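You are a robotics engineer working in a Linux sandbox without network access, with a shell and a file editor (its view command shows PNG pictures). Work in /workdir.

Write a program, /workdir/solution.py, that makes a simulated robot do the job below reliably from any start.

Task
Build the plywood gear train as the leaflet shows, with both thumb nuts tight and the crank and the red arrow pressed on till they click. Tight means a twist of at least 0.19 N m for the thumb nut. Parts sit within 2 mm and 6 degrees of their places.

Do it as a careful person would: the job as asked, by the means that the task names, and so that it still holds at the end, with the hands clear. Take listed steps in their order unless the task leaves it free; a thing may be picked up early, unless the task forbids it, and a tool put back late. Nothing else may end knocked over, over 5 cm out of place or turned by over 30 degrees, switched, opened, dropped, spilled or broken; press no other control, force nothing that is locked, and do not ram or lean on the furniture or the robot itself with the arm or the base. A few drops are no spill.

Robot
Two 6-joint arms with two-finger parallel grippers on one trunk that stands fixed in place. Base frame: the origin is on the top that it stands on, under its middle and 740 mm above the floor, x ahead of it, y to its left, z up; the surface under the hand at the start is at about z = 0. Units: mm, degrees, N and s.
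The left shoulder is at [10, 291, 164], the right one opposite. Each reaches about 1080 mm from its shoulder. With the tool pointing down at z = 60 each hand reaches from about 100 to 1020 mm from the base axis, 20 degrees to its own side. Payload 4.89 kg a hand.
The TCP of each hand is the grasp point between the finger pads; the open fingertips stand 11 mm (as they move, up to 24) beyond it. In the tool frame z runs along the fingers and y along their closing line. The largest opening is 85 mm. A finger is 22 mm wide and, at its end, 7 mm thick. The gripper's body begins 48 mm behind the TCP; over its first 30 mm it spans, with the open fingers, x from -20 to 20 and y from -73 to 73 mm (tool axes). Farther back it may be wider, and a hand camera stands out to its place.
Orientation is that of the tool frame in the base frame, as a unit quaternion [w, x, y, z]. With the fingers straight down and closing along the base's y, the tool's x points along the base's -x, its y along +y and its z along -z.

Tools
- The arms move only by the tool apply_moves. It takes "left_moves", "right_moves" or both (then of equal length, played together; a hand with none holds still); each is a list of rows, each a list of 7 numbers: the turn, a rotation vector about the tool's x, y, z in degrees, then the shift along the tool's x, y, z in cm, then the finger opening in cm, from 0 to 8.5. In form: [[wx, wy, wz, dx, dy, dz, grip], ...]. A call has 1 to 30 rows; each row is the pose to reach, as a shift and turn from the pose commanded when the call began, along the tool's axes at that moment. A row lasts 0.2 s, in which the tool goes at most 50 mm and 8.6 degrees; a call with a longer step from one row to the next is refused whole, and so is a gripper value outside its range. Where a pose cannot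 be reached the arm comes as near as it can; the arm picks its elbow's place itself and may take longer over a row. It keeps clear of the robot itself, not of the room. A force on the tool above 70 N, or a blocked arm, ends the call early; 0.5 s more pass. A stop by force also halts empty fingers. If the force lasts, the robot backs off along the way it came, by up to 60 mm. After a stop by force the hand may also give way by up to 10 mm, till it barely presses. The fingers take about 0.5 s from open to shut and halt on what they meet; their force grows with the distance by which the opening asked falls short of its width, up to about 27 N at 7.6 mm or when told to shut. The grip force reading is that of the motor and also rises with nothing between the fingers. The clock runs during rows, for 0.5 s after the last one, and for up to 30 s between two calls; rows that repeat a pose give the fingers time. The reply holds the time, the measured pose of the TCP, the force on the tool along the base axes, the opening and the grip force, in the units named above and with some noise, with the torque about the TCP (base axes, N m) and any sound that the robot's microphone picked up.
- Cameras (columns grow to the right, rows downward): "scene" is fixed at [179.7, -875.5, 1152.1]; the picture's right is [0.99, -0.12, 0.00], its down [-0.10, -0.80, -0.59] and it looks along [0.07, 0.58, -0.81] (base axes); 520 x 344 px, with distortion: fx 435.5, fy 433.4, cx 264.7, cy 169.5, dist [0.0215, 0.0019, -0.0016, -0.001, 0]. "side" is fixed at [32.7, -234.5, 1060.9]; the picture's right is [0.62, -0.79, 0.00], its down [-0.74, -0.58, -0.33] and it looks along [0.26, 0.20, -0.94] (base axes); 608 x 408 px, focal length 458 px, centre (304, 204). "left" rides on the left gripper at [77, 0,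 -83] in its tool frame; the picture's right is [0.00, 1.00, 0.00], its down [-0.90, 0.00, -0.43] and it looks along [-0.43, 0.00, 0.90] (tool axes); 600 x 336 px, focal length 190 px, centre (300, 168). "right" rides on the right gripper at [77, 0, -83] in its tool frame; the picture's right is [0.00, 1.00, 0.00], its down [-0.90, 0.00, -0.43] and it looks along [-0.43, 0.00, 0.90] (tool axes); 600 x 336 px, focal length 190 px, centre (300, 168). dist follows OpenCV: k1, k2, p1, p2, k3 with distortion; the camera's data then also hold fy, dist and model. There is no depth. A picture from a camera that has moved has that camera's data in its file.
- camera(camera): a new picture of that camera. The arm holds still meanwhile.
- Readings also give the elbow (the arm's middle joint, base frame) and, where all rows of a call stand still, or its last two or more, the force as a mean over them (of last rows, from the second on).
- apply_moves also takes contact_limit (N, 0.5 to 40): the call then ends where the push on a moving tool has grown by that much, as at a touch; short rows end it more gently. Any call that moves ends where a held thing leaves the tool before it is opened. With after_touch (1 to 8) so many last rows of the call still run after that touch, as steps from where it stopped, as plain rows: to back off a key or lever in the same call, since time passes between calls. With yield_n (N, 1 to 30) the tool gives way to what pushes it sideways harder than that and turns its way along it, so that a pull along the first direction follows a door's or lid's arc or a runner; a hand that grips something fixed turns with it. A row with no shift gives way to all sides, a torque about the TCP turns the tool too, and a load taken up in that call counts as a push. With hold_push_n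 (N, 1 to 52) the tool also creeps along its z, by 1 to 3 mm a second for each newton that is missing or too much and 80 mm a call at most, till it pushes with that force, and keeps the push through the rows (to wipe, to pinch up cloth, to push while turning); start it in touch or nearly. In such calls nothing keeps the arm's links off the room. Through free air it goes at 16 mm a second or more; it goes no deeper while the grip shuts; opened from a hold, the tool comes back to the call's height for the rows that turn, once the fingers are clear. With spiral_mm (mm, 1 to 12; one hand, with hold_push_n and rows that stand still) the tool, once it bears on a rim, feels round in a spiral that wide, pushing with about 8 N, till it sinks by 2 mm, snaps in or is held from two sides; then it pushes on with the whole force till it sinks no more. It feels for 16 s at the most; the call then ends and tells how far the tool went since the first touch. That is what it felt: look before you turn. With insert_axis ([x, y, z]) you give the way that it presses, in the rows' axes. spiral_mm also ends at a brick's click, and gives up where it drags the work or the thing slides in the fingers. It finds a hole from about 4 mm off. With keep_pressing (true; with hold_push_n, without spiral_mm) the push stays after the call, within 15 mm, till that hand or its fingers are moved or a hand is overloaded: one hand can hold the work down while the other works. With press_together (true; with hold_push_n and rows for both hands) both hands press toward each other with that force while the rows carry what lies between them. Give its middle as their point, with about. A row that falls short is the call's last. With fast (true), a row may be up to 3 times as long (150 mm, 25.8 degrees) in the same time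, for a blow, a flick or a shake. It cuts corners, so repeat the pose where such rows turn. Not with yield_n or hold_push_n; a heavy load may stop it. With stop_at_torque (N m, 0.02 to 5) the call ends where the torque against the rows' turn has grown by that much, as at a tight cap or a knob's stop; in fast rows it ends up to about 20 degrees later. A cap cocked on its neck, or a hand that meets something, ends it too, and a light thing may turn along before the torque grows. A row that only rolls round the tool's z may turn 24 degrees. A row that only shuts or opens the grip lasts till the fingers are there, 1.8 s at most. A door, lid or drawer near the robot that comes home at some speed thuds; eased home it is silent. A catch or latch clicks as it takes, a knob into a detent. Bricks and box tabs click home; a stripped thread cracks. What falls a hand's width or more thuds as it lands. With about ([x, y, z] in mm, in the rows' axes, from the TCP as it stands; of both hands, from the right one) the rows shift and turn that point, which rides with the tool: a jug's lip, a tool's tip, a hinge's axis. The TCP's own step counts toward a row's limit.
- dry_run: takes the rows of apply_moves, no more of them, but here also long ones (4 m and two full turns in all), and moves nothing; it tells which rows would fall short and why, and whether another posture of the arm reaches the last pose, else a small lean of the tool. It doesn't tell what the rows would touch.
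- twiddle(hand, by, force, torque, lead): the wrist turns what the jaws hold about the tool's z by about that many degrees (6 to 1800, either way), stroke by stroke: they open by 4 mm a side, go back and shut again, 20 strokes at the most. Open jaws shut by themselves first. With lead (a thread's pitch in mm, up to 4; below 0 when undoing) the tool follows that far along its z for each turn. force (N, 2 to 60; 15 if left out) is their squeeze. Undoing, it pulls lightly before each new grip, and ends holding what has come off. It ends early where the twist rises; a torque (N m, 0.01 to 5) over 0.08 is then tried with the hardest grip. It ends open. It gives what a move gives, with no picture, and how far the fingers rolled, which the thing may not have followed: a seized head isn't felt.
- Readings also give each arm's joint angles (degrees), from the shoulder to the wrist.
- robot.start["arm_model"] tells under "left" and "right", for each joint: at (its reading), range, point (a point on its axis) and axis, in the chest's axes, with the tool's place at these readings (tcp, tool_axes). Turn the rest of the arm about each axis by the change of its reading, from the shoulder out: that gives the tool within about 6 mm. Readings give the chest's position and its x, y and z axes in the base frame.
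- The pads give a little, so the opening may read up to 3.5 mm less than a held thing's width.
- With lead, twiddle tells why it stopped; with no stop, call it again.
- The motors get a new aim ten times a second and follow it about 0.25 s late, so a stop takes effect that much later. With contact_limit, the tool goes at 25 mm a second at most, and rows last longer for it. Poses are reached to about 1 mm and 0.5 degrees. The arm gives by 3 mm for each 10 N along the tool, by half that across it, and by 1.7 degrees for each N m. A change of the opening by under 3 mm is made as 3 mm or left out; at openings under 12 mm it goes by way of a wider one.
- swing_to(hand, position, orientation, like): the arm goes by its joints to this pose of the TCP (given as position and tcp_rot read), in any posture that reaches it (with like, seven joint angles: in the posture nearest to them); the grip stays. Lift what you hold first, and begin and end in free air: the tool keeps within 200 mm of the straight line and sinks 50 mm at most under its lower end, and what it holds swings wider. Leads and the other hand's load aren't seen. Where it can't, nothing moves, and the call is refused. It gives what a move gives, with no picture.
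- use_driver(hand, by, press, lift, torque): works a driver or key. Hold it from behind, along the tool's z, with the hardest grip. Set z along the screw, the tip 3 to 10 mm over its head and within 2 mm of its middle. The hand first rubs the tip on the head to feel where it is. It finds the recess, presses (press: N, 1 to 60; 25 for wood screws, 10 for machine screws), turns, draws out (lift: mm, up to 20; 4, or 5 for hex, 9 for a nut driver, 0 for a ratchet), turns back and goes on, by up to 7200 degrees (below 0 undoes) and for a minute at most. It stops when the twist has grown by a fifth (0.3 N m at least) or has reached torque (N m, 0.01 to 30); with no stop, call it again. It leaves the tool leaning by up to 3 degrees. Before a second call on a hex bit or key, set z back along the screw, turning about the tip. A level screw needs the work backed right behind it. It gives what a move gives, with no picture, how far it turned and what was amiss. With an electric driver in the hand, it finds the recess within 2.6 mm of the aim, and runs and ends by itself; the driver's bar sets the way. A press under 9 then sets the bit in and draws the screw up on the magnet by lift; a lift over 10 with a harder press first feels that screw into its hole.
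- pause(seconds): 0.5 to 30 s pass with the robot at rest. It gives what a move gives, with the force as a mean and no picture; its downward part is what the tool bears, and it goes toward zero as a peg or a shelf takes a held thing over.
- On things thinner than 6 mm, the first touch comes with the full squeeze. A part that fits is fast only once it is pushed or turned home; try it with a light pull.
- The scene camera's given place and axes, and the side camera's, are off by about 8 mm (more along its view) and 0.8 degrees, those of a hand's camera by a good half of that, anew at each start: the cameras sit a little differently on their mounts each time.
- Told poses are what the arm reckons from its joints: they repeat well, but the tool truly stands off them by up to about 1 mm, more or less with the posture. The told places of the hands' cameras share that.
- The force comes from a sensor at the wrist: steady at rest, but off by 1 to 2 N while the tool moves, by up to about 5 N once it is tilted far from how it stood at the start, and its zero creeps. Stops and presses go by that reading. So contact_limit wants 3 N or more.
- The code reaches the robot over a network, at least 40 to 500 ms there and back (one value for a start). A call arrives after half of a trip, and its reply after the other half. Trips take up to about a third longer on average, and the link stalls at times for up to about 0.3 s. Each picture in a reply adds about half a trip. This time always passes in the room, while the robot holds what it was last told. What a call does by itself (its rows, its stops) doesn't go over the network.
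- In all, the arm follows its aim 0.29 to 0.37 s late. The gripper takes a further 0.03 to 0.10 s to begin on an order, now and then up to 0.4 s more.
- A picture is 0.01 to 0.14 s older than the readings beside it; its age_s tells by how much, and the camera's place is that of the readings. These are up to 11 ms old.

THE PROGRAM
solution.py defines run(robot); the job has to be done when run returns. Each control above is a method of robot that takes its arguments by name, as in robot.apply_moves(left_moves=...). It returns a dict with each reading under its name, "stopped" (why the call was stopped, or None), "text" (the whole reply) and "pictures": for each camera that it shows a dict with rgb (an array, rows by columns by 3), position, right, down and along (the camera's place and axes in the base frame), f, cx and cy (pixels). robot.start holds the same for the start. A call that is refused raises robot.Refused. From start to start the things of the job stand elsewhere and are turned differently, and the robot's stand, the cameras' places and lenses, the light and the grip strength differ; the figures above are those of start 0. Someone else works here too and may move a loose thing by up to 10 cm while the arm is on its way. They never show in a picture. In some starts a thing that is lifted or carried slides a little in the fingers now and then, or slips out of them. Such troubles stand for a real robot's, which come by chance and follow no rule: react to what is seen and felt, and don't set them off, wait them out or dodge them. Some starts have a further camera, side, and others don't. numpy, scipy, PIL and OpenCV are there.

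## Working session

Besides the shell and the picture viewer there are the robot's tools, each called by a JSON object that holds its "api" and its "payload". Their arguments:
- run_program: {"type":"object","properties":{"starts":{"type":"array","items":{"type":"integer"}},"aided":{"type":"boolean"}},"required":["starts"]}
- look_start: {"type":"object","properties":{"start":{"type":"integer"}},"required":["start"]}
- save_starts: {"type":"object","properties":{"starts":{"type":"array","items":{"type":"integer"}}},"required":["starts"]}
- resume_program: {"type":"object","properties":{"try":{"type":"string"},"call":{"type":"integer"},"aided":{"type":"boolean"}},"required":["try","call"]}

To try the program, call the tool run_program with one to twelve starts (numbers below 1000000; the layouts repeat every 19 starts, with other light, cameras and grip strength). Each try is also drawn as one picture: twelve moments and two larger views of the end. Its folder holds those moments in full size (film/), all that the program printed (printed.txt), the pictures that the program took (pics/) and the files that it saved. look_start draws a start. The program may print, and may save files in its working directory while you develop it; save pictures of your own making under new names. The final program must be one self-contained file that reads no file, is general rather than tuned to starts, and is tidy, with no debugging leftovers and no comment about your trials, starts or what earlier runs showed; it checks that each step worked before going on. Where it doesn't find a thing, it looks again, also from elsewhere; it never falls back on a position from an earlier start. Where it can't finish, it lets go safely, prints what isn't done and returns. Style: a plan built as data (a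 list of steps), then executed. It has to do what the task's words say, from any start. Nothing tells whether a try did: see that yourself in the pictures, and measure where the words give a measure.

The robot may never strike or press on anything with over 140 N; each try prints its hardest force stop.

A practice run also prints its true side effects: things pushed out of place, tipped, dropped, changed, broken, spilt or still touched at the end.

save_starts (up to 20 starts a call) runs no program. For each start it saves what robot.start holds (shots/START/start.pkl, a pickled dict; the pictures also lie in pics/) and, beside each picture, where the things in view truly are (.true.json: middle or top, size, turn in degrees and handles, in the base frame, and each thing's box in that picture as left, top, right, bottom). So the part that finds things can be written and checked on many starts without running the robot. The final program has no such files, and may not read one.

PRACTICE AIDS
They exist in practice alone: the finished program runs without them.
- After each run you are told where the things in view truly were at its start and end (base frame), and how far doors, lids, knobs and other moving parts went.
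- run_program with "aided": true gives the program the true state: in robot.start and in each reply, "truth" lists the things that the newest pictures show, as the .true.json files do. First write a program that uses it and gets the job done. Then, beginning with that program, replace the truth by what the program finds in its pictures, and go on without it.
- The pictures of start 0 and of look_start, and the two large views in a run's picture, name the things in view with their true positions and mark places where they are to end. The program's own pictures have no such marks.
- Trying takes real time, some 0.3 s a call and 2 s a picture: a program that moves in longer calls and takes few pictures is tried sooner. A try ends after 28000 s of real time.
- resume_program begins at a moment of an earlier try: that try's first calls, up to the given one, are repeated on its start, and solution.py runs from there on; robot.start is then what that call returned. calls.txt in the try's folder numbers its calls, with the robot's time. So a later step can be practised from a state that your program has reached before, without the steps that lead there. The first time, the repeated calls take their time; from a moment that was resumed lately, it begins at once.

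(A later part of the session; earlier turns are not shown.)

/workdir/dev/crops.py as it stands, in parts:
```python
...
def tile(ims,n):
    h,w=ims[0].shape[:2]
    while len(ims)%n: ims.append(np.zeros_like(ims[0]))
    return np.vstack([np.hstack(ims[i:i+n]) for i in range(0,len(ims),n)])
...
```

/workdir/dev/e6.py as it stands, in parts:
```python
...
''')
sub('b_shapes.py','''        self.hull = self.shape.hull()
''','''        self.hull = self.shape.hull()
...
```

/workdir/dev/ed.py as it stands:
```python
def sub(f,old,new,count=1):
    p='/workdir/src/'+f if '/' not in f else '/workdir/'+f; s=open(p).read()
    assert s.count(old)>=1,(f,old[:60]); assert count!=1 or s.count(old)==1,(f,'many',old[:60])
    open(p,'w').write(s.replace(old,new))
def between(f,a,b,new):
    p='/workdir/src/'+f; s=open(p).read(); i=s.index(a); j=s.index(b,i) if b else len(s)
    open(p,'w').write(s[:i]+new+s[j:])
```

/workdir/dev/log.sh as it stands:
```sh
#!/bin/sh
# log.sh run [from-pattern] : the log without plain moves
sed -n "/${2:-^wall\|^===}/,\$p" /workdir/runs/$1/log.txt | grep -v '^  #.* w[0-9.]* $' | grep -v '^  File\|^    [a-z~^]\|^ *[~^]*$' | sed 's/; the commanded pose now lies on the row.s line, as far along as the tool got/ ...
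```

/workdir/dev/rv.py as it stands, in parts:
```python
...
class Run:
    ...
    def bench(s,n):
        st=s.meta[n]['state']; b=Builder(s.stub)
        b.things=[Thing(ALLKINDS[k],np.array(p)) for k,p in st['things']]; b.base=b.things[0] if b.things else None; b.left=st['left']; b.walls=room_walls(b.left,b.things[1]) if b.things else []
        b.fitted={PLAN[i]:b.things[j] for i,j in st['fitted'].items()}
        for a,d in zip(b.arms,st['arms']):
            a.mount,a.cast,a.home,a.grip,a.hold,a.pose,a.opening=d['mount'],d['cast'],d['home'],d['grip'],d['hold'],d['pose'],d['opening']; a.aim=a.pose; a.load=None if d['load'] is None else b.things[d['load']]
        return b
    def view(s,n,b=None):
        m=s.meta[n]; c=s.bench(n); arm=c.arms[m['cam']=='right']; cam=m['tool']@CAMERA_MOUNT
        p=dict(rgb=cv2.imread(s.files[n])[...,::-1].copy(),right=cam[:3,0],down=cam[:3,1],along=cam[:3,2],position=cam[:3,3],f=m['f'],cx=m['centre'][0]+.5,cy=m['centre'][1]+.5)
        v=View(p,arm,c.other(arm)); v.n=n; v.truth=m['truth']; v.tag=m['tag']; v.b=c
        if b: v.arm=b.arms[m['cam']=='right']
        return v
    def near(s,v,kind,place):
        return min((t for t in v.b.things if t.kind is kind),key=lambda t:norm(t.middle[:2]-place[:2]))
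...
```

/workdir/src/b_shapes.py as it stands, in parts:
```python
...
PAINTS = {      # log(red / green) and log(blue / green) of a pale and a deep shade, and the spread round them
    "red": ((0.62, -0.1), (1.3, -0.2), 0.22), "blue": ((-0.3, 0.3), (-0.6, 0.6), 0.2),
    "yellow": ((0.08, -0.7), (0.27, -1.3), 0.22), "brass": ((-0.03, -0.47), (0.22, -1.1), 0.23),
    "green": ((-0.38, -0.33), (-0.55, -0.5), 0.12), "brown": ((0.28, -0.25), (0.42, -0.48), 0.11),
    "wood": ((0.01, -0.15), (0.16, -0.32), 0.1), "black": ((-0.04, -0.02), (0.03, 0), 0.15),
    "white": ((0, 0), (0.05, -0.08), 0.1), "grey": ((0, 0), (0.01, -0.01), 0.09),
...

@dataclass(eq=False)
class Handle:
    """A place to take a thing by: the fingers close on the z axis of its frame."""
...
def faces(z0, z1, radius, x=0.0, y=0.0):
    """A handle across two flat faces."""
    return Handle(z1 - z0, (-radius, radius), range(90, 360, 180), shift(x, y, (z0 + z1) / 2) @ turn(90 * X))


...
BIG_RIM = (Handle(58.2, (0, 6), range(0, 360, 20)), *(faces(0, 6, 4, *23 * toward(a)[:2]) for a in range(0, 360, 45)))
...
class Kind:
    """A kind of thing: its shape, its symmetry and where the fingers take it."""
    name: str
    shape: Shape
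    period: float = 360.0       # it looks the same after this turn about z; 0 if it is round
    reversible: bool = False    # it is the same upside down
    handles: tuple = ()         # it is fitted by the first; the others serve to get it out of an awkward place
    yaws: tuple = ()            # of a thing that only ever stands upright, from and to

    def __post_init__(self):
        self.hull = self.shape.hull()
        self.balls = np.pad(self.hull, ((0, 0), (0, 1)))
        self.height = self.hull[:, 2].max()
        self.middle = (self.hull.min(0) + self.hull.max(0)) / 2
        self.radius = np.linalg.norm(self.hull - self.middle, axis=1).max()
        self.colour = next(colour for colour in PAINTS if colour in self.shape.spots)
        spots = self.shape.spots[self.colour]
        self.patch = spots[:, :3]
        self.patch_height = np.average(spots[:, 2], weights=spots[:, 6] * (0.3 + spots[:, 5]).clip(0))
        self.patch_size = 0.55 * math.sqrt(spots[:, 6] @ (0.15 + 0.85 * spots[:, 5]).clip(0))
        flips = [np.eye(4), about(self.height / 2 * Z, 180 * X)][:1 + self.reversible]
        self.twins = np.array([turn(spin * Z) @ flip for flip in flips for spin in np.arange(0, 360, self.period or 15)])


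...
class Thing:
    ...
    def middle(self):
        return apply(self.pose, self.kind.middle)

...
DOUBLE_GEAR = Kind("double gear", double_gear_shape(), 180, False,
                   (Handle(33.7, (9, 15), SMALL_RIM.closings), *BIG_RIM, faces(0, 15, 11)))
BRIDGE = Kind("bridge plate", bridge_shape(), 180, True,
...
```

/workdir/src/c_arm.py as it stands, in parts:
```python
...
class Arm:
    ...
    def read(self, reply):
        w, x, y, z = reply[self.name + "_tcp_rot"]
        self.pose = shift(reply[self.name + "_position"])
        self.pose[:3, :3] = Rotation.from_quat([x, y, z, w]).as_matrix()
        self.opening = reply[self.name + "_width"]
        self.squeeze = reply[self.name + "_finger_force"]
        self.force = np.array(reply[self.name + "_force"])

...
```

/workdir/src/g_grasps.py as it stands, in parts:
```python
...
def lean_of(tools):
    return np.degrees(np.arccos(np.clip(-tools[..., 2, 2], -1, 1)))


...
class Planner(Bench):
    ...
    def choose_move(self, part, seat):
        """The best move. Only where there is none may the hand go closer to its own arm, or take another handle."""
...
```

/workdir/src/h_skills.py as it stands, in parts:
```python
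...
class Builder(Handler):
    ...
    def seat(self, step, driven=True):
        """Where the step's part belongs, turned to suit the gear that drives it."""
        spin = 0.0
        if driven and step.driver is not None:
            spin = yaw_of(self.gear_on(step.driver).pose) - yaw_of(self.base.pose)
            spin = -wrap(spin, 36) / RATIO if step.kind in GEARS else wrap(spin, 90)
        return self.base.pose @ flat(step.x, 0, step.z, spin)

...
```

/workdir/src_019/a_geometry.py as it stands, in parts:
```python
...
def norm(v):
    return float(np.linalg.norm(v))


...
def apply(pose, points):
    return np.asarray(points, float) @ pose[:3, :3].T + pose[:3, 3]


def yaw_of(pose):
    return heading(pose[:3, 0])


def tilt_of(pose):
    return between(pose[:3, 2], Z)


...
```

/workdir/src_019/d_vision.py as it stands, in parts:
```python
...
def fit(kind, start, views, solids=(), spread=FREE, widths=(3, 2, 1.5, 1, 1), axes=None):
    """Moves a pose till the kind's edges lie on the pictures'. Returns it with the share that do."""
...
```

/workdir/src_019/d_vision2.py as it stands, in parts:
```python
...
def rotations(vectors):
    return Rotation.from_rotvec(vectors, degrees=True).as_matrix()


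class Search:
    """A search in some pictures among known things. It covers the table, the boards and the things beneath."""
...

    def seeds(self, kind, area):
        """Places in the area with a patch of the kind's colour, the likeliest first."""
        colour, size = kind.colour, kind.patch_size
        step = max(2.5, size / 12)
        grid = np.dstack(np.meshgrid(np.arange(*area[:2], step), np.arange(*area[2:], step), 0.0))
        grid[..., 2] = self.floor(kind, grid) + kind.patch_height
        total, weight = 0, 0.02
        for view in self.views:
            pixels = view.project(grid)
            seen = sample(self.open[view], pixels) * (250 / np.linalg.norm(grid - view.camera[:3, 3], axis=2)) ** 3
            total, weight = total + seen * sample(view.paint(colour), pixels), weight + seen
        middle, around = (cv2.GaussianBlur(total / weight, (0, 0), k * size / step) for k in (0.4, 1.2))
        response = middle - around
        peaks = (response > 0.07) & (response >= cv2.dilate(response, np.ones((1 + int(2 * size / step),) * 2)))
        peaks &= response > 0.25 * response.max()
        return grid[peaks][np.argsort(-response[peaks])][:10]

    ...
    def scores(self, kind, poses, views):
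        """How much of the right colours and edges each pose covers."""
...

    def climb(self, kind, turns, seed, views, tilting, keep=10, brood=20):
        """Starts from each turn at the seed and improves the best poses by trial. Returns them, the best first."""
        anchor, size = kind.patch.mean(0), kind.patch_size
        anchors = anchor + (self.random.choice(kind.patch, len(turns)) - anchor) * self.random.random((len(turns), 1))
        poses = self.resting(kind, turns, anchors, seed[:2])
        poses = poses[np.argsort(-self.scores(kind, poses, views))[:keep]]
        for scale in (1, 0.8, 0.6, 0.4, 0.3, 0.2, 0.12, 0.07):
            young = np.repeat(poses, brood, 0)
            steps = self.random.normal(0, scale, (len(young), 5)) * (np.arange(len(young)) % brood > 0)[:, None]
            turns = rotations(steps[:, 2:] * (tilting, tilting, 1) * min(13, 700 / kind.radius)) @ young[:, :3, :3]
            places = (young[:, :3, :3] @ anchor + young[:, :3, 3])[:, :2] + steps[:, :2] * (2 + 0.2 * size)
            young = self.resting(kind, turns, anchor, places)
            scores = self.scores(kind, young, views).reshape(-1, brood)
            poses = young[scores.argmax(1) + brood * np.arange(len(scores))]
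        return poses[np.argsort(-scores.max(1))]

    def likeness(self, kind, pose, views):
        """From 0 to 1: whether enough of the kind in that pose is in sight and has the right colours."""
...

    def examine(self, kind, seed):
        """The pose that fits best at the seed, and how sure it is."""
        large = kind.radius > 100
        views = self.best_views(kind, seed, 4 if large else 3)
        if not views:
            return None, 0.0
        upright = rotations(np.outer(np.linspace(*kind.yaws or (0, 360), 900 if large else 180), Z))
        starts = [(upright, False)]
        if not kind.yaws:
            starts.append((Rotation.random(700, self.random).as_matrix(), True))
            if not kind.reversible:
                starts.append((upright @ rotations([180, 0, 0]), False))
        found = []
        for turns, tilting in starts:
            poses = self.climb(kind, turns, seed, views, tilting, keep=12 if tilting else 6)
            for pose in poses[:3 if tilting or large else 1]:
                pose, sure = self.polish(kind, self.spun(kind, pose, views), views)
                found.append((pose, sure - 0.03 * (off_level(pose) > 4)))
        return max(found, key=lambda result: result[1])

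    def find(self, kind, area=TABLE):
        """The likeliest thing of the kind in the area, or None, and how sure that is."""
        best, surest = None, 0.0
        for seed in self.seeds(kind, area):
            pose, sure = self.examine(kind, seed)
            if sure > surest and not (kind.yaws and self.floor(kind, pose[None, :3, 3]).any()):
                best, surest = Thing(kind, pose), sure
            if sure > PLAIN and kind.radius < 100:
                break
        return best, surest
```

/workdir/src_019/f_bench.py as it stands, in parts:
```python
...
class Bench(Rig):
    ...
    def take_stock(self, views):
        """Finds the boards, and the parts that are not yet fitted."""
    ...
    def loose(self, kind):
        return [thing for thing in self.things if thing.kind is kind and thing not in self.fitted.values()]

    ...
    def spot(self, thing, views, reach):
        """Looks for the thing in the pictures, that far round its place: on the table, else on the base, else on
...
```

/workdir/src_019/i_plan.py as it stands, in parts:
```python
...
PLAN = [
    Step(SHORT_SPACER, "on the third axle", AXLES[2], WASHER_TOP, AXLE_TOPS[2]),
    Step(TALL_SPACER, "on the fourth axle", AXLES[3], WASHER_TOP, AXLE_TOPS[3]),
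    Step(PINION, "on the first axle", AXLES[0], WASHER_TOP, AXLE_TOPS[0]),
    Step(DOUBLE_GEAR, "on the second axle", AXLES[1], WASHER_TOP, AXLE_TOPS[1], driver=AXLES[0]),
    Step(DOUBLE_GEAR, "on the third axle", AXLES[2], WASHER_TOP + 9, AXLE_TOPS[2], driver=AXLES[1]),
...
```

```bash
cd /workdir; sh dev/log.sh 028_start132 "=== step 3" 170 | head -60; ls runs | tail -30
```

```text
=== step 3 the double gear on the second axle call 151 clock 328.6
 spot 154 1.06 double gear c[235.37 143.99  23.5 ] yaw -69.3 tilt 0.0 ~err[ 0.4 -0.  -0.5] yaw 111 tilt 0
 move left direct lean 0/0 worth 2.24 width 34 open 50 daring 0 goal [279.48 -76.18  21.8 ] tilt 0
  #159 dry_run every row is in reach
   felt False miss [ 0.2 -0.5 -1. ] 
   sups seize [0.72, 0.71] 
DROP the double gear on the second axle 30 at 163
TROUBLE #166 the double gear slipped out of the fingers
the double gear on the second axle: the double gear slipped out of the fingers
 spot 171 0.00 double gear c[257.3  -96.59  20.  ] yaw -113.2 tilt 0.3
 spot 174 0.15 double gear c[257.3  -96.59  20.  ] yaw -113.2 tilt 0.3
 spot 177 0.00 double gear c[257.3  -96.59  20.  ] yaw -113.2 tilt 0.3
 spot 180 0.00 double gear c[257.3  -96.59  20.  ] yaw -113.2 tilt 0.3
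TROUBLE #180 the double gear is no longer where it was
the double gear on the second axle: the double gear is no longer where it was
 stock [('base', [288.0, -57.0, 37.0]), ('leaflet', [627.0, -38.0, 131.0]), ('gear board', [320.0, 240.0, 8.0]), ('bridge board', [337.0, -356.0, 15.0]), ('bridge plate',
 spot 231 0.00 double gear c[287.79 -56.57   7.5 ] yaw 67.0 tilt 0.0
 spot 235 1.06 double gear c[364.32 250.12  23.5 ] yaw 103.0 tilt 0.0
 move left direct lean 0/0 worth 2.24 width 34 open 50 daring 0 goal [279.48 -76.18  21.8 ] tilt 0
  #240 dry_run every row is in reach
   felt False miss [-0.1 -0.5  0.2] 
   sups seize [0.67, 0.68] 
 load 246 sup 0.71 d [ 0.2 -0.2 -0.1] [-0.  -0.4  0. ] double gear c[279.21 -75.74 115.37] yaw 66.9 tilt 0.7
 base sup 0.59 d [-0.11 -0.42] -0.03 base c[287.69 -56.99  37.  ] yaw 67.0 tilt 0.0
   felt False miss [-0.1  0.4  0.6] h 69.6
 load 249 sup 0.69 d [-0. -0. -0.] [ 0. -0.  0.] double gear c[279.35 -76.44  77.09] yaw 66.8 tilt 0.3
 base sup 0.59 d [-0.02 -0.21] -0.03 base c[287.67 -57.21  37.  ] yaw 67.0 tilt 0.0
  #250 564s  l18 contact=8.0 p[279.2 -76.5  52.2] F[-0.1  0.9  0. ] T[-0.12  0.    0.  ] w33.8 stopped in row 18 (left hand): TOUCH
   felt True miss [0.1 1.1 5.8] h 21.6
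   felt False miss [0.1 0.5 0.1] h 22.0
 base sup 0.51 d [0.46 2.26] 0.00 base c[288.13 -54.95  37.  ] yaw 67.0 tilt 0.0
 onpin 254 1.8 double gear c[279.79 -74.92  31.06] yaw 66.8 tilt 0.1
   sups find_on_pin [0.69, 0.69, 0.66, 0.14, 0.1, 0.12, 0.12, 0.14, 0.1] 
 done None local [-0.34 -0.14  1.76] spin -0.1 double gear c[279.79 -74.92  31.06] yaw 66.8 tilt 0.1
=== step 4 the double gear on the third axle call 255 clock 571.1
 stock [('base', [288.0, -55.0, 37.0]), ('leaflet', [627.0, -38.0, 131.0]), ('gear board', [320.0, 240.0, 8.0]), ('bridge board', [337.0, -356.0, 15.0]), ('bridge plate',
 spot 305 0.00 double gear c[288.13 -54.95   7.5 ] yaw 67.0 tilt 0.0
TROUBLE #305 no double gear is to be seen
the double gear on the third axle: no double gear is to be seen
 stock [('base', [288.0, -55.0, 37.0]), ('leaflet', [627.0, -38.0, 131.0]), ('gear board', [320.0, 240.0, 8.0]), ('bridge board', [337.0, -356.0, 15.0]), ('bridge plate',
 spot 356 0.00 double gear c[288.13 -54.95   7.5 ] yaw 67.0 tilt 0.0
TROUBLE #356 no double gear is to be seen
the double gear on the third axle: no double gear is to be seen
 stock [('base', [288.0, -55.0, 37.0]), ('leaflet', [627.0, -38.0, 131.0]), ('gear board', [320.0, 240.0, 8.0]), ('bridge board', [337.0, -356.0, 15.0]), ('bridge plate',
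 spot 408 0.00 double gear c[288.13 -54.95   7.5 ] yaw 67.0 tilt 0.0
TROUBLE #408 no double gear is to be seen
the double gear on the third axle: no double gear is to be seen
 stock [('base', [288.0, -55.0, 37.0]), ('leaflet', [627.0, -38.0, 131.0]), ('gear board', [320.0, 240.0, 8.0]), ('bridge board', [337.0, -356.0, 15.0]), ('bridge plate',
 spot 460 0.00 double gear c[288.13 -54.95   7.5 ] yaw 67.0 tilt 0.0
TROUBLE #460 no double gear is to be seen
the double gear on the third axle: no double gear is to be seen
 stock [('base', [288.0, -55.0, 37.0]), ('leaflet', [627.0, -38.0, 131.0]), ('gear board', [320.0, 240.0, 8.0]), ('bridge board', [337.0, -356.0, 15.0]), ('bridge plate',
 spot 511 0.00 double gear c[288.13 -54.95   7.5 ] yaw 67.0 tilt 0.0
TROUBLE #511 no double gear is to be seen
the double gear on the third axle: no double gear is to be seen
 stock [('base', [288.0, -55.0, 37.0]), ('leaflet', [627.0, -38.0, 131.0]), ('gear board', [320.0, 240.0, 8.0]), ('bridge board', [337.0, -356.0, 15.0]), ('bridge plate',
 spot 563 0.00 double gear c[288.13 -54.95   7.5 ] yaw 67.0 tilt 0.0
TROUBLE #563 no double gear is to be seen
the double gear on the third axle: no double gear is to be seen
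 stock [('base', [288.0, -55.0, 37.0]), ('leaflet', [627.0, -38.0, 131.0]), ('gear board', [320.0, 240.0, 8.0]), ('bridge board', [337.0, -356.0, 15.0]), ('bridge plate',
019_start91
019_start93
020_start83
021_start83
022_start83
022_start85
023_start83
023_start85
024_start83
025_start83
026_start83
027_start101
027_start103
027_start105
027_start106
027_start111
027_start113
027_start96
027_start98
027_start99
028_start102
028_start104
028_start107
028_start108
028_start118
028_start124
028_start130
028_start132
028_start97
029_start97
```

```bash
cd /workdir/dev && cat > e1.py <<'EOF'
from ed import *
sub('b_shapes.py','''@dataclass(eq=False)
class Kind:''','''class Patch:
    """The spots of one colour on a shape, which a search goes by."""

    def __init__(self, colour, spots):
        self.colour, self.points = colour, spots[:, :3]
        self.height = np.average(spots[:, 2], weights=spots[:, 6] * (0.3 + spots[:, 5]).clip(0))
        self.size = 0.55 * math.sqrt(spots[:, 6] @ (0.15 + 0.85 * spots[:, 5]).clip(0))


@dataclass(eq=False)
class Kind:''')
sub('b_shapes.py','''    yaws: tuple = ()            # of a thing that only ever stands upright, from and to
''','''    yaws: tuple = ()            # of a thing that only ever stands upright, from and to
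    colours: int = 1            # how many of its colours a search needs, to find it however it lies
''')
between('b_shapes.py','        self.colour = next(','        flips = [','''        spots = self.shape.spots
        self.patches = [Patch(colour, spots[colour]) for colour in PAINTS if colour in spots][:self.colours]
''')
sub('b_shapes.py','''*BIG_RIM, faces(0, 15, 11)))''','''*BIG_RIM, faces(0, 15, 11)), colours=2)''')
sub('d_vision2.py','''    def seeds(self, kind, area):
        """Places in the area with a patch of the kind's colour, the likeliest first."""
        colour, size = kind.colour, kind.patch_size
''','''    def seeds(self, kind, patch, area):
        """Places in the area that look like the patch, the likeliest first."""
        colour, size = patch.colour, patch.size
''')
sub('d_vision2.py','kind.patch_height','patch.height')
sub('d_vision2.py','def climb(self, kind, turns,','def climb(self, kind, patch, turns,')
sub('d_vision2.py','''        anchor, size = kind.patch.mean(0), kind.patch_size
        anchors = anchor + (self.random.choice(kind.patch, len(turns))''','''        anchor, size = patch.points.mean(0), patch.size
        anchors = anchor + (self.random.choice(patch.points, len(turns))''')
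sub('d_vision2.py','def examine(self, kind, seed):','def examine(self, kind, patch, seed):')
sub('d_vision2.py','self.climb(kind, turns, seed,','self.climb(kind, patch, turns, seed,')
sub('d_vision2.py','''        for seed in self.seeds(kind, area):
            pose, sure = self.examine(kind, seed)
''','''        for patch, seed in ((patch, seed) for patch in kind.patches for seed in self.seeds(kind, patch, area)):
            pose, sure = self.examine(kind, patch, seed)
''')
EOF
python e1.py; cd /workdir; grep -n "\.patch\b\|\.colour\b\|patch_size\|patch_height" src/*.py; cat > dev/u11.py <<'EOF'
exec(open('/workdir/dev/rv.py').read())
np.set_printoptions(precision=1,suppress=True)
R=Run('028_start132')
for ns in ([171],[171,174],[171,174,177]):
    b=R.bench(ns[0]); vs=[R.view(n,b) for n in ns]
    t=R.near(vs[0],DOUBLE_GEAR,np.array([257,-96.])); t=min(b.loose(DOUBLE_GEAR),key=lambda t:norm(t.middle[:2]-(257,-96)))
    t0=time.time(); s=b.spot(t,vs,140); print(ns,round(s,2),t.middle,tilt_of(t.pose),'%.1fs'%(time.time()-t0))
ns=[n for n in R.meta if 255<n<=305]
b=R.bench(ns[0]); vs=[R.view(n,b) for n in ns]; t0=time.time(); b.take_stock(vs); print([(t.kind.name,t.middle,round(tilt_of(t.pose))) for t in b.loose(DOUBLE_GEAR)],time.time()-t0)
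t=b.loose(DOUBLE_GEAR)[0]
for a in b.arms: a.pose=a.aim=a.home
t0=time.time()
m=b.choose_move(t,b.seat(PLAN[4])); print(m.arm.name,m.direct,m.width,m.opening,lean_of(t.pose@m.grasp),lean_of(m.goal@m.grasp),tilt_of(m.goal),m.goal[:3,3],time.time()-t0)
EOF
export OMP_NUM_THREADS=1 OPENBLAS_NUM_THREADS=1; timeout 500 python dev/u11.py
```

```text
src/b_shapes.py:322:        self.colour, self.points = colour, spots[:, :3]
src/d_vision2.py:63:        colour, size = patch.colour, patch.size
[171] 1.01 [177.5 -64.7   7.5] 179.99984943779816 1.7s
[171, 174] 0.98 [177.5 -64.6   7.5] 179.9998817161395 2.4s
[171, 174, 177] 0.9 [177.5 -64.6   7.5] 179.99978764364914 1.2s
[('double gear', array([177.5, -64.6,   7.5]), 180)] 12.866055727005005
right False 58.2 74.2 50.00003239904403 62.69796883923546 68.0000000000463 [ 413.5 -129.    27.3] 5.752635717391968
```

```bash
cd /workdir; sh dev/log.sh 028_start124 "=== step 12" 200 | head -70; cat dev/log.sh
```

```text
=== step 12 the crank pressed on the drive pinion call 795 clock 1747.8
 base sup 0.61 d [-0.57 -0.12] 0.04 err[-0.1  0.2 -0. ] yaw 34 tilt 0
 shaft 804 drive pinion c[241.24  33.24  55.1 ] yaw -145.0 tilt 0.1 ~err[-0.8 -0.8 -0.9] yaw 34 tilt 0
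   sups   [0.21, 0.14, 0.17, 0.16, 0.14]
 spot 808 0.60 crank c[ 300.26 -307.22   26.75] yaw -59.2 tilt 0.0 ~err[ 0.3  0.8 -0.3] yaw -59 tilt 0
 move right direct lean 0/0 worth 1.44 width 22 open 38 daring 0 goal [241.05  33.2   79.8 ] tilt 0
  #813 dry_run every row is in reach
   felt False miss [0.3 0.3 0.9] 
   sups seize [0.52, 0.47] 
 load 819 sup 0.57 d [ 0.3 -0.3  0.1] [-0.   0.2  0.8] crank c[246.96  23.41 118.89] yaw 34.1 tilt 0.1 ~err[-0.   0.4 -0.1] yaw 34 tilt 0
 base sup 0.64 d [0.59 0.1 ] -0.01 err[0.4 0.3 0. ] yaw 34 tilt 0
   felt False miss [-0.2 -0.4 -0.4] h 97.3
 load 822 sup 0.59 d [-0.   0.   0.1] [-0.   0.1  0. ] crank c[247.99  23.57 108.13] yaw 34.5 tilt 0.2 ~err[-1.   0.6 -0.9] yaw 35 tilt 0
 base sup 0.65 d [-0.17  0.26] 0.00 err[ 0.3  0.5 -0. ] yaw 34 tilt 0
DROP the crank pressed on the drive pinion 0 at 822
TROUBLE #825 the crank slipped out of the fingers
the crank pressed on the drive pinion: the crank slipped out of the fingers
 base sup 0.53 d [ 0.17 -0.27] -0.10 err[ 0.4  0.3 -0. ] yaw 34 tilt 0
 shaft 837 drive pinion c[241.76  33.43  55.1 ] yaw -145.4 tilt 0.1 ~err[-0.2  0.4 -0.9] yaw 35 tilt 0
   sups   [0.04, 0.04, 0.03, 0.04, 0.04]
 base sup 0.53 d [-0.29 -0.11] 0.15 err[ 0.2  0.2 -0. ] yaw 34 tilt 0
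 onpin 846 None crank c[248.01  23.48  20.  ] yaw 34.5 tilt 0.3 ~err[ -1.    1.5 -76. ] yaw 35 tilt 11
   sups find_on_pin [0.17, 0.19, 0.23, 0.23] 
 spot 849 0.39 crank c[250.02  19.29  88.6 ] yaw 35.6 tilt 0.0 ~err[ 1.  -2.7 -7.4] yaw 35 tilt 11
 spot 852 0.31 crank c[278.55 -30.05  10.75] yaw -142.3 tilt 0.0 ~err[ 29.5 -52.  -85.3] yaw 35 tilt 11
 spot 856 0.27 crank c[278.55 -30.05  10.75] yaw -142.3 tilt 0.0 ~err[ 29.5 -52.  -85.3] yaw 35 tilt 11
 spot 859 0.20 crank c[278.55 -30.05  10.75] yaw -142.3 tilt 0.0 ~err[ 29.5 -52.  -85.3] yaw 35 tilt 11
 spot 862 0.16 crank c[278.55 -30.05  10.75] yaw -142.3 tilt 0.0 ~err[ 29.5 -52.  -85.3] yaw 35 tilt 11
 spot 865 0.15 crank c[278.55 -30.05  10.75] yaw -142.3 tilt 0.0 ~err[ 29.5 -52.  -85.3] yaw 35 tilt 11
TROUBLE #865 the crank is no longer where it was
the crank pressed on the drive pinion: the crank is no longer where it was
 base sup 0.53 d [0.49 0.08] -0.15 err[ 0.6  0.2 -0. ] yaw 34 tilt 0
 shaft 876 drive pinion c[241.96  33.39  55.1 ] yaw -145.4 tilt 0.1 ~err[-0.   0.4 -0.9] yaw 35 tilt 0
   sups   [0.05, 0.04, 0.04, 0.04, 0.05]
 stock [('base', [295.0, 69.0, 37.0]), ('leaflet', [592.0, 98.0, 131.0]), ('bridge board', [330.0, -271.0, 14.0]), ('gear board', [341.0, 338.0, 8.0])]
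 spot 928 0.08 crank c[301.11  59.72  10.75] yaw 34.2 tilt 0.0 ~err[ 52.1  37.7 -85.3] yaw 35 tilt 11
TROUBLE #928 no crank is to be seen
the crank pressed on the drive pinion: no crank is to be seen
 base sup 0.62 d [-0.6  -0.04] 0.09 err[ 0.1  0.2 -0. ] yaw 34 tilt 0
 shaft 937 drive pinion c[241.42  33.27  55.1 ] yaw -145.3 tilt 0.1 ~err[-0.6  0.3 -0.9] yaw 84 tilt 0
   sups   [0.08, 0.08, 0.09, 0.08, 0.09]
 stock [('base', [294.0, 69.0, 37.0]), ('leaflet', [592.0, 98.0, 131.0]), ('bridge board', [330.0, -271.0, 14.0]), ('gear board', [341.0, 338.0, 8.0])]
 spot 988 0.13 crank c[300.52  59.69  10.75] yaw 34.3 tilt 0.0 ~err[ 48.5  19.7 -85.3] yaw 115 tilt 9
TROUBLE #988 no crank is to be seen
the crank pressed on the drive pinion: no crank is to be seen
 base sup 0.55 d [-0.05 -0.04] -0.01 err[ 0.   0.2 -0. ] yaw 34 tilt 0
 shaft 998 drive pinion c[241.36  33.23  55.1 ] yaw -145.3 tilt 0.1 ~err[-0.6  0.2 -0.9] yaw 115 tilt 0
   sups   [0.06, 0.05, 0.05, 0.06, 0.08]
 stock [('base', [294.0, 69.0, 37.0]), ('leaflet', [592.0, 98.0, 131.0]), ('bridge board', [330.0, -271.0, 14.0]), ('gear board', [341.0, 338.0, 8.0])]
 spot 1049 0.14 crank c[300.47  59.65  10.75] yaw 34.2 tilt 0.0 ~err[ 47.5  20.7 -85.3] yaw 115 tilt 8
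TROUBLE #1049 no crank is to be seen
the crank pressed on the drive pinion: no crank is to be seen
 base sup 0.60 d [ 0.21 -0.02] -0.00 err[ 0.2  0.1 -0. ] yaw 34 tilt 0
 shaft 1059 drive pinion c[241.57  33.21  55.1 ] yaw -145.3 tilt 0.1 ~err[-0.4  0.2 -0.9] yaw 115 tilt 0
   sups   [0.05, 0.06, 0.05, 0.06, 0.05]
 stock [('base', [294.0, 69.0, 37.0]), ('leaflet', [592.0, 98.0, 131.0]), ('bridge board', [330.0, -271.0, 14.0]), ('gear board', [341.0, 338.0, 8.0])]
 spot 1110 0.11 crank c[300.68  59.63  10.75] yaw 34.2 tilt 0.0 ~err[ 47.7  20.6 -85.2] yaw 115 tilt 8
TROUBLE #1110 no crank is to be seen
the crank pressed on the drive pinion: no crank is to be seen
 base sup 0.58 d [0.09 0.09] -0.01 err[ 0.3  0.2 -0. ] yaw 34 tilt 0
 shaft 1119 drive pinion c[241.65  33.31  55.1 ] yaw -145.3 tilt 0.1 ~err[-0.4  0.3 -0.9] yaw 115 tilt 0
   sups   [0.05, 0.06, 0.05, 0.06, 0.05]
 stock [('base', [294.0, 69.0, 37.0]), ('leaflet', [592.0, 98.0, 131.0]), ('bridge board', [330.0, -271.0, 14.0]), ('gear board', [341.0, 338.0, 8.0])]
 spot 1170 0.07 crank c[300.76  59.71  10.75] yaw 34.2 tilt 0.0 ~err[ 47.8  20.7 -85.3] yaw 115 tilt 8
TROUBLE #1170 no crank is to be seen
the crank pressed on the drive pinion: no crank is to be seen
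 base sup 0.56 d [-0.16  0.01] 0.02 err[0.1 0.2 0. ] yaw 34 tilt 0
 shaft 1180 drive pinion c[241.5   33.31  55.1 ] yaw -145.3 tilt 0.1 ~err[-0.5  0.3 -0.9] yaw 115 tilt 0
   sups   [0.06, 0.05, 0.06, 0.06, 0.06]
 stock [('base', [294.0, 69.0, 37.0]), ('leaflet', [592.0, 98.0, 131.0]), ('bridge board', [330.0, -271.0, 14.0]), ('gear board', [341.0, 338.0, 8.0])]
#!/bin/sh
# log.sh run [from-pattern] : the log without plain moves
sed -n "/${2:-^wall\|^===}/,\$p" /workdir/runs/$1/log.txt | grep -v '^  #.* w[0-9.]* $' | grep -v '^  File\|^    [a-z~^]\|^ *[~^]*$' | sed 's/; the commanded pose now lies on the row.s line, as far along as the tool got//; s/the force on the tool changed by as much as was asked/TOUCH/; s/; the commanded pose is now the measured one//' | cut -c1-${3:-420}
```

```bash
cd /workdir; sh dev/log.sh 028_start104 "SHIFT" 200 | head -90
```

```text
SHIFT ('bring_over', 3) -20 -90 10 at 161
 load 164 sup 0.58 d [ 0.4  0.1 -0.1] [ 0.  -0.3  0. ] double gear c[292.58 -60.87 114.87] yaw -93.2 tilt 0.1 ~err[ 0.6  0.1 -0.1] yaw -93 tilt 0
 base sup 0.12 d [0. 0.] 0.00 err[-20.1 -90.2   0. ] yaw 76 tilt 0
 load 173 sup 0.65 d [-0.  -0.  -0.1] [-0.  -0.3 -0. ] double gear c[309.23  28.7  115.44] yaw -103.3 tilt 0.4 ~err[ 0.2 -0.3  0.4] yaw -103 tilt 0
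 base sup 0.56 d [ 0.56 -0.64] 0.02 err[ 0.1 -0.6  0. ] yaw 76 tilt 0
   felt False miss [ 0.   0.3 -0.6] h 68.4
 load 176 sup 0.66 d [ 0.1 -0.  -0. ] [-0.   0.1  0. ] double gear c[309.21  29.05  76.1 ] yaw -103.2 tilt 0.1 ~err[0.2 0.1 0.1] yaw -103 tilt 1
 base sup 0.54 d [-0.43  0.12] 0.01 err[-0.3 -0.5 -0. ] yaw 76 tilt 0
  #177 325s  l17 contact=8.0 p[308.9  28.4  52.2] F[-0.3  0.5  0.4] T[-0.07 -0.05  0.  ] w33.9 stopped in row 17 (left hand): TOUCH
   felt True miss [0.3 0.2 5.9] h 21.7
   felt False miss [ 0.2  0.1 -0.1] h 21.9
 base sup 0.48 d [0.26 0.12] -0.04 err[-0.  -0.4  0. ] yaw 76 tilt 0
 onpin 181 0.4 double gear c[309.13  29.15  29.75] yaw -103.2 tilt 0.2 ~err[ 0.1  0.1 -0.3] yaw -103 tilt 0
   sups find_on_pin [0.69, 0.69, 0.1, 0.11, 0.09, 0.12, 0.11, 0.12, 0.09] 
 done None local [ 0.24 -0.07  0.45] spin 0.3 double gear c[309.13  29.15  29.75] yaw -103.2 tilt 0.2 ~err[ 0.1  0.1 -0.3] yaw -103 tilt 0
=== step 4 the double gear on the third axle call 182 clock 330.3
 spot 185 1.04 double gear c[363.74 350.09  23.5 ] yaw 103.1 tilt 0.0 ~err[-0.3  0.1 -0.5] yaw -77 tilt 0
 move left direct lean 0/0 worth 2.24 width 34 open 50 daring 0 goal [318.96  70.36  30.8 ] tilt 0
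  #190 dry_run every row is in reach
   felt False miss [ 0.4 -0.   0.2] 
   sups seize [0.66, 0.67] 
 load 196 sup 0.68 d [ 0.4  0.1 -0. ] [ 0.  -0.2 -0. ] double gear c[318.01  70.53 115.64] yaw -103.9 tilt 0.3 ~err[ 0.  -0.5 -0.4] yaw 76 tilt 0
 base sup 0.62 d [-0.13  0.31] -0.01 err[-0.1 -0.  -0. ] yaw 76 tilt 0
   felt False miss [-0.9 -0.3  0.5] h 69.5
 load 199 sup 0.66 d [ 0. -0. -0.] [ 0.  0. -0.] double gear c[318.01  70.39  76.97] yaw -103.9 tilt 0.3 ~err[ 0.  -0.6 -0. ] yaw 76 tilt 0
 base sup 0.61 d [-0.13 -0.14] 0.01 err[-0.3 -0.2  0. ] yaw 76 tilt 0
  #200 363s  l15 contact=8.0 p[319.2  70.7  61.7] F[-0.2  0.8  2.1] T[-0.11 -0.05  0.  ] w33.9 stopped in row 15 (left hand): TOUCH
   felt True miss [ 0.2 -0.4  6.2] h 31.0
   felt False miss [ 0.   0.1 -0.2] h 31.1
 base sup 0.50 d [ 0.24 -0.1 ] 0.05 err[-0.  -0.3 -0. ] yaw 76 tilt 0
 onpin 204 0.4 double gear c[318.76  70.3   38.69] yaw -103.3 tilt 0.1 ~err[-0.2 -0.7 -0.3] yaw 77 tilt 0
   sups find_on_pin [0.64, 0.64, 0.09, 0.1, 0.07, 0.1, 0.09, 0.12, 0.09] 
 done None local [-0.17  0.12  0.4 ] spin 0.1 double gear c[318.76  70.3   38.69] yaw -103.3 tilt 0.1 ~err[-0.2 -0.7 -0.3] yaw 77 tilt 0
=== step 5 the output gear on the fourth axle call 205 clock 368.6
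 spot 208 0.66 output gear c[196.76 415.09  32.6 ] yaw 117.3 tilt 16.5 ~err[-0.2  0.1 -0.4] yaw -161 tilt 17
 spot 217 0.69 output gear c[196.69 415.21  32.63] yaw 117.2 tilt 16.6 ~err[-0.3  0.2 -0.4] yaw -161 tilt 17
 round 4 output gear c[196.68 415.21  32.64] yaw -161.0 tilt 16.6 ~err[-0.3  0.2 -0.4] yaw -161 tilt 17
   sups walk_round [0.52] [0.3, 0.25, 0.26, 0.28, 0.33, 0.27, 0.25, 0.28, 0.3]
 move left direct lean 23/40 worth 1.36 width 14 open 30 daring 0 goal [328.83 111.87  39.8 ] tilt 0
  #223 dry_run every row is in reach
   felt False miss [-0.1 -0.   0. ] 
   sups seize [0.49, 0.51] 
 load 230 sup 0.51 d [0.  0.1 0. ] [-0.   0.  -0.3] output gear c[329.22 112.03 132.95] yaw -103.2 tilt 0.5 ~err[ 0.2  0.  -1. ] yaw -103 tilt 0
 base sup 0.63 d [-0.13  0.3 ] -0.08 err[-0.2  0.  -0. ] yaw 76 tilt 0
   felt False miss [ 0.1  0.4 -0.4] h 65.1
 load 233 sup 0.52 d [-0. -0.  0.] [-0.  0. -0.] output gear c[328.9  112.58  90.3 ] yaw -103.7 tilt 0.3 ~err[-0.1 -0.4 -0.7] yaw -104 tilt 0
 base sup 0.59 d [0.   0.07] -0.01 err[-0.2  0.1 -0. ] yaw 76 tilt 0
  #234 424s  l10 contact=8.0 p[333.3 120.2  74.4] F[2.8 3.5 1.8] T[-0.47  0.31 -0.06] w13.6 stopped in row 10 (left hand): TOUCH
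   felt True miss [ 0.1 -0.3  5.8] h 39.6
   felt False miss [-0.1 -0.1 -0.3] h 39.6
 base sup 0.47 d [ 0.1  -0.09] -0.00 err[-0.1 -0.  -0. ] yaw 76 tilt 0
 onpin 238 -0.2 output gear c[328.99 111.99  64.88] yaw -103.4 tilt 0.0 ~err[-0.  -0.  -0.1] yaw -103 tilt 0
   sups find_on_pin [0.56, 0.28, 0.21, 0.23, 0.21, 0.2] 
 done None local [-0.1  -0.13 -0.17] spin 0.1 output gear c[328.99 111.99  64.88] yaw -103.4 tilt 0.0 ~err[-0.  -0.  -0.1] yaw -103 tilt 0
=== step 6 the pillar sleeve on the first post call 239 clock 428.7
 spot 243 1.00 pillar sleeve c[ 322.41 -202.62   34.  ] yaw 67.6 tilt 0.0 ~err[0.4 0.4 0. ] yaw -90 tilt 0
 move right direct lean 0/0 worth 2.29 width 18 open 34 daring 0 goal [287.75 -58.79  20.  ] tilt 0
  #248 dry_run every row is in reach
   felt False miss [-0.   0.2 -0.9] 
   sups seize [0.67, 0.67] 
 load 254 sup 0.37 d [-0.2  0.1  0. ] [ 0.  -0.2  0. ] pillar sleeve c[286.68 -58.88 125.89] yaw -73.7 tilt 0.2 ~err[-0.3  0.1 -0.1] yaw 129 tilt 0
 base sup 0.64 d [ 0.04 -0.03] -0.04 err[-0. -0.  0.] yaw 76 tilt 0
   felt False miss [-0.  -0.1  0.1] h 81.1
 load 257 sup 0.4 d [-0.2  0.2  0. ] [ 0.  -0.1  0. ] pillar sleeve c[287.4  -58.66  99.18] yaw -73.7 tilt 0.3 ~err[0.4 0.3 0.2] yaw 129 tilt 0
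 base sup 0.62 d [ 0.12 -0.22] 0.11 err[ 0.1 -0.2  0. ] yaw 76 tilt 0
  #258 472s  r22 contact=8.0 p[288.2 -59.6  54. ] F[-0.2  0.   0.9] T[ 0.04 -0.02  0.04] w17.5 stopped in row 22 (right hand): TOUCH
   felt True miss [-0.  -0.1  5.8] h 19.8
 base sup 0.50 d [ 0.1  -0.06] -0.07 err[ 0.2 -0.3 -0. ] yaw 76 tilt 0
 onpin 261 -0.3 pillar sleeve c[288.16 -59.14  37.69] yaw -73.2 tilt 0.1 ~err[ 0.2 -0.1 -0.3] yaw 130 tilt 0
   sups find_on_pin [0.58, 0.56, 0.42, 0.35, 0.36, 0.31, 0.23, 0.23, 0.2] 
 done None local [-0.   -0.16 -0.31] spin 0.3 pillar sleeve c[288.16 -59.14  37.69] yaw -73.2 tilt 0.1 ~err[ 0.2 -0.1 -0.3] yaw 130 tilt 0
=== step 7 the pillar sleeve on the second post call 262 clock 476.5
 spot 265 0.80 pillar sleeve c[ 442.09 -191.05   18.  ] yaw -37.1 tilt 0.0 ~err[ 0.1 -0.  -0. ] yaw -38 tilt 0
 move right direct lean 0/0 worth 2.29 width 18 open 34 daring 0 goal [340.39 158.48  20.  ] tilt 0
  #270 dry_run every row is in reach
   felt False miss [-0.5 -0.4  0.2] 
   sups seize [0.63, 0.61] 
 load 276 sup 0.64 d [0.4 0.2 0. ] [-0.  -0.5  0. ] pillar sleeve c[340.3  158.37 125.78] yaw 166.6 tilt 0.5 ~err[0.3 0.4 0.8] yaw 165 tilt 0
 base sup 0.54 d [0.38 0.29] 0.00 err[ 0.6 -0.   0. ] yaw 76 tilt 0
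   felt False miss [-0.6 -0.1 -0.4] h 80.6
 load 279 sup 0.49 d [-0. -0. -0.] [-0.  -0.2  0. ] pillar sleeve c[340.19 158.68  98.59] yaw 166.5 tilt 0.2 ~err[ 0.2  0.7 -0.4] yaw 165 tilt 0
 base sup 0.56 d [0.1  0.19] 0.18 err[ 0.7  0.2 -0. ] yaw 76 tilt 0
  #280 509s  r21 contact=8.0 p[340.6 159.1  55.3] F[0.1 0.  1.8] T[0.04 0.01 0.02] w17.8 stopped in row 21 (right hand): TOUCH
   felt True miss [ 0.1 -0.   6. ] h 20.0
 base sup 0.46 d [-0.53 -0.21] -0.39 err[ 0.1 -0.   0. ] yaw 76 tilt 0
 onpin 283 -0.4 pillar sleeve c[340.51 158.65  37.59] yaw 166.5 tilt 0.1 ~err[ 0.5 -0.3 -0.4] yaw 165 tilt 0
   sups find_on_pin [0.48, 0.36, 0.34, 0.3, 0.29, 0.25, 0.2, 0.18, 0.15] 
 done None local [-0.05  0.21 -0.41] spin 0.2 pillar sleeve c[340.51 158.65  37.59] yaw 166.5 tilt 0.1 ~err[ 0.5 -0.3 -0.4] yaw 165 tilt 0
=== step 8 the bridge plate on the sleeves call 284 clock 513.0
 spot 287 1.04 bridge plate c[ 382.71 -255.27   28.  ] yaw 90.0 tilt 180.0 ~err[ 0.7 -0.3  0. ] yaw -90 tilt 0
```

```bash
cd /workdir; for f in runs/0*/log.txt; do grep -q DROP $f && continue; grep -B3 "^TROUBLE.*slipped" $f | grep -v "^--" | cut -c1-170 | sed "s|^|$(dirname $f | cut -c6-) |" | grep "#"; done | head -90
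```

```text
014_start39   #138 268s  l1  p[472.7 360.8  48.8]  w14.1 
014_start39   #139 269s  l4  p[472.2 360.2 138.6] F[ 0.6 -0.1  0.4] T[ 0.02  0.09 -0.03] w0.0 stopped in row 4 (left hand): the held thing left the tool; the commanded pose is now th
014_start39 TROUBLE #139 the drive pinion slipped out of the fingers
017_start57   #90 206s  l15 contact=4 p[268.9 -36.1 108.5] F[-1.   0.3 -0.5] T[-0.05 -0.13  0.01] w0.0 stopped in row 14 (left hand): the held thing left the tool; the commanded pose
017_start57 TROUBLE #90 the short spacer slipped out of the fingers
017_start66   #352 727s  r4  p[ 289.8 -195.3  133.1]  w26.0 
017_start66   #353 730s  r29  p[ 288.8 -141.2  157.8] F[ 0.3 -0.5 -1. ] T[ 0.09  0.01 -0.04] w0.0 heard: thud | stopped in row 11 (right hand): the held thing left the tool; the comm
017_start66 TROUBLE #353 the thumb nut slipped out of the fingers
018_start67   #120 273s  l4  p[311.  324.7 134.1]  w19.8 
018_start67   #121 276s  l29  p[321.4 261.9 156.7] F[0.1 0.1 0. ] T[-0.02  0.01  0.02] w0.0 heard: thud | stopped in row 10 (left hand): the held thing left the tool; the commanded p
018_start67 TROUBLE #121 the tall spacer slipped out of the fingers
019_start81   #286 533s  r4  p[195.2 -55.6 125.1]  w16.8 
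019_start81   #287 535s  r8  p[261.3  20.7 161.3] F[-0.2 -0.5  0.5] T[ 0.06 -0.03  0.02] w0.0 heard: thud | stopped in row 4 (right hand): the held thing left the tool; the commanded
019_start81 TROUBLE #287 the pillar sleeve slipped out of the fingers
019_start90   #430 946s  r4  p[ 293.5 -240.1  132.1]  w26.0 
019_start90   #431 948s  r5  p[ 378.9 -116.1  152.8] F[ 0.4  0.5 -0.3] T[-0.05  0.05  0.  ] w0.0 heard: thud | stopped in row 5 (right hand): the held thing left the tool; the comman
019_start90 TROUBLE #431 the thumb nut slipped out of the fingers
027_start111   #466 1289s  r4  p[ 282.8 -196.7  131.2]  w21.6 
027_start111   #467 1294s  r28  p[362.6  -4.  166.2] F[-0.7 -0.6  1.5] T[ 0.08 -0.11  0.05] w0.0 heard: thud | stopped in row 22 (right hand): the held thing left the tool; the comman
027_start111 TROUBLE #467 the arrow slipped out of the fingers
```

```bash
cd /workdir; cat > dev/u12.py <<'EOF'
exec(open('/workdir/dev/rv.py').read())
np.set_printoptions(precision=1,suppress=True)
def hanging(self,step,views,known):
    kind=step.kind
    search=Search(views,known,[self.base,*self.fitted.values()])
    count=4000
    r=search.random
    poses=np.tile(self.seat(step),(count,1,1))
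    poses[:,:3,:3]=rotations(r.normal(0,8,(count,3))*(1,1,0))@rotations(np.outer(r.uniform(0,360,count),Z))
    poses[:,2,3]=r.uniform(step.z,step.entry,count)
    best=poses[np.argsort(-search.scores(kind,poses,views))[:12]]
    solids=[s for t in known for s in t.solids()]
    res=[]
    for p in best:
        pose,sup=fit(kind,p,views,solids,(1,1,4,8,8,8),(3,2,2,1.5,1,1))
        res.append((pose,sup,search.scores(kind,pose[None],views)[0],search.likeness(kind,pose,views)))
    return max(res,key=lambda r:r[1]+.3*r[2])
def case(run,ns,i):
    R=Run(run); ns=[n for n in R.meta if ns[0]<=n<=ns[1]]; b=R.bench(ns[-1]); vs=[R.view(n,b) for n in ns]; step=PLAN[i]
    known=[t for t in b.things if t.kind is not step.kind or (t in b.fitted.values() and t is not b.fitted.get(step))]
    t0=time.time(); pose,sup,sc,like=hanging(b,step,vs,known)
    T=[t for t in vs[-1].truth if t['name']==step.kind.name]; c=apply(pose,step.kind.middle)
    t=min(T,key=lambda t:norm(c-t['centre'])) if T else None
    print(run,ns,step.kind.name,'sup %.2f score %.2f like %.2f'%(sup,sc,like),'off',(pose-b.seat(step))[:3,3],'yaw %.0f tilt %.0f'%(yaw_of(pose),tilt_of(pose)),'| err',t and (c-t['centre'],t['yaw'],t['tilt']),'%.1fs'%(time.time()-t0),flush=True)
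if __name__=='__main__':
    case('028_start124',(838,846),12); case('028_start124',(826,837),12); case('028_start124',(929,937),12); case('028_start124',(990,998),12);case('028_start124',(796,804),12)
EOF
export OMP_NUM_THREADS=1 OPENBLAS_NUM_THREADS=1; timeout 500 python dev/u12.py; for r in 028_start118 028_start124 028_start130 028_start132; do sh dev/log.sh $r | grep -A7 "^DROP.* 0 at" | grep "DROP\|onpin\|sups find" | cut -c1-150; done
```

```text
028_start124 [840, 843, 846] crank sup 0.45 score 0.58 like 1.00 off [-0.3 -0.   7.4] yaw 35 tilt 11 | err (array([-0.5,  0.1, -0.4]), 35.0, 11) 1.0s
028_start124 [830, 833, 837] crank sup 0.43 score 0.63 like 1.00 off [-0.  -0.2  7.6] yaw 34 tilt 11 | err (array([-0.6,  0.1, -0.2]), 35.0, 11) 1.0s
028_start124 [931, 934, 937] crank sup 0.35 score 0.34 like 1.00 off [-0.4  0.   7.3] yaw 34 tilt 11 | err (array([-6.6, -8.9, -0.4]), 84.0, 10) 1.0s
028_start124 [992, 995, 998] crank sup 0.48 score 0.62 like 1.00 off [ 0.1 -0.4  6.4] yaw 115 tilt 8 | err (array([-0.1, -0.5, -0.7]), 115.0, 8) 1.0s
028_start124 [798, 801, 804] crank sup 0.08 score -0.28 like 0.29 off [-0.2  0.1  3.3] yaw -50 tilt 14 | err (array([-69.6, 334.3,  64.9]), -59.0, 0) 1.0s
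DROP the double gear on the second axle 0 at 203
 onpin 216 0.6 double gear c[327.32 167.62  29.86] yaw 84.6 tilt 0.3 ~err[ 0.3 -0.4 -0.1] yaw 85 tilt 0
   sups find_on_pin [0.64, 0.64, 0.08, 0.08, 0.08, 0.07, 0.06, 0.05, 0.06] 
DROP the pillar sleeve on the first post 0 at 477
 onpin 492 -0.7 pillar sleeve c[201.97   7.92  37.28] yaw 33.2 tilt 0.0 ~err[-0.  -0.1 -0.7] yaw 160 tilt 0
   sups find_on_pin [0.57, 0.57, 0.4, 0.36, 0.28, 0.26, 0.21, 0.15, 0.12] 
DROP the crank pressed on the drive pinion 0 at 822
 onpin 846 None crank c[248.01  23.48  20.  ] yaw 34.5 tilt 0.3 ~err[ -1.    1.5 -76. ] yaw 35 tilt 11
DROP the short spacer on the third axle 0 at 118
 onpin 131 -0.3 short spacer c[345.06  62.42  26.02] yaw 178.4 tilt 0.1 ~err[ 0.1  0.4 -1. ] yaw -145 tilt 0
   sups find_on_pin [0.5, 0.5, 0.26, 0.26, 0.25, 0.05, 0.07, 0.06, 0.05] 
DROP the thumb nut tight on the second post 0 at 474
 onpin 488 5.3 thumb nut c[435.07  59.72  73.35] yaw -46.1 tilt 0.4 ~err[ 0.1  0.7 -0.7] yaw -47 tilt 0
   sups find_on_pin [0.24, 0.46, 0.46, 0.44] 
```

```bash
cd /workdir; cat > dev/u13.py <<'EOF'
exec(open('/workdir/dev/u12.py').read().split("if __name__")[0])
print('positives')
case('028_start118',(208,216),3); case('028_start124',(484,492),6); case('028_start130',(123,131),0); case('028_start130',(480,488),10)
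print('negatives')
for run in('027_start101','027_start103','027_start96','027_start111'):
    R=Run(run); ns=[n for n,m in R.meta.items() if 'circle_base' in m['tag']][:4]; n0=R.d['states'][0]['call']; first=min(n for n in R.meta if n>n0)
    b=R.bench(first); vs=[R.view(n,b) for n in ns][:3]
    for i in(0,1,2,3,5,6,8,9):
        step=PLAN[i]; pose,sup,sc,like=hanging(b,step,vs,[t for t in b.things if t.kind is not step.kind]); print(run,step.kind.name,'%.2f'%((sup+.3*sc)*like),'sup %.2f score %.2f like %.2f'%(sup,sc,like))
    ns=[n for n,m in R.meta.items() if 'read_shaft' in m['tag']]
    case(run,(ns[0],ns[2]),11); case(run,(ns[-3],ns[-1]),12)
EOF
export OMP_NUM_THREADS=1 OPENBLAS_NUM_THREADS=1; timeout 550 python dev/u13.py
```

```text
positives
028_start118 [210, 213, 216] double gear sup 0.65 score 0.82 like 1.00 off [-0.5  0.6  0.7] yaw 85 tilt 0 | err (array([ 0.3, -0.3, -0. ]), 85.0, 0) 0.9s
028_start124 [486, 489, 492] pillar sleeve sup 0.59 score 0.60 like 1.00 off [ 0.6 -1.  -1. ] yaw -101 tilt 1 | err (array([ 0.1, -0.5, -1. ]), 160.0, 0) 0.8s
028_start130 [125, 128, 131] short spacer sup 0.52 score 0.46 like 1.00 off [ 0.   0.2 -0.3] yaw 41 tilt 2 | err (array([ 0. ,  0.7, -1. ]), -145.0, 0) 0.6s
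028_start130 [482, 485, 488] thumb nut sup 0.50 score 0.52 like 1.00 off [0.2 1.3 5.2] yaw -59 tilt 3 | err (array([ 0.1,  0.9, -0.8]), -47.0, 0) 0.8s
negatives
027_start101 short spacer 0.00 sup 0.16 score -0.16 like 0.00
027_start101 tall spacer 0.00 sup 0.14 score -0.17 like 0.00
027_start101 drive pinion -0.00 sup 0.09 score -0.40 like 0.00Traceback (most recent call last):
  File "/workdir/dev/u13.py", line 9, in <module>
    step=PLAN[i]; pose,sup,sc,like=hanging(b,step,vs,[t for t in b.things if t.kind is not step.kind]); print(run,step.kind.name,'%.2f'%((sup+.3*sc)*like),'sup %.2f score %.2f like %.2f'%(sup,sc,like))
                                   ~~~~~~~^^^^^^^^^^^^^^^^^^^^^^^^^^^^^^^^^^^^^^^^^^^^^^^^^^^^^^^^^^^^
  File "<string>", line 8, in hanging
  File "<string>", line 1999, in seat
  File "<string>", line 1993, in gear_on
StopIteration
```

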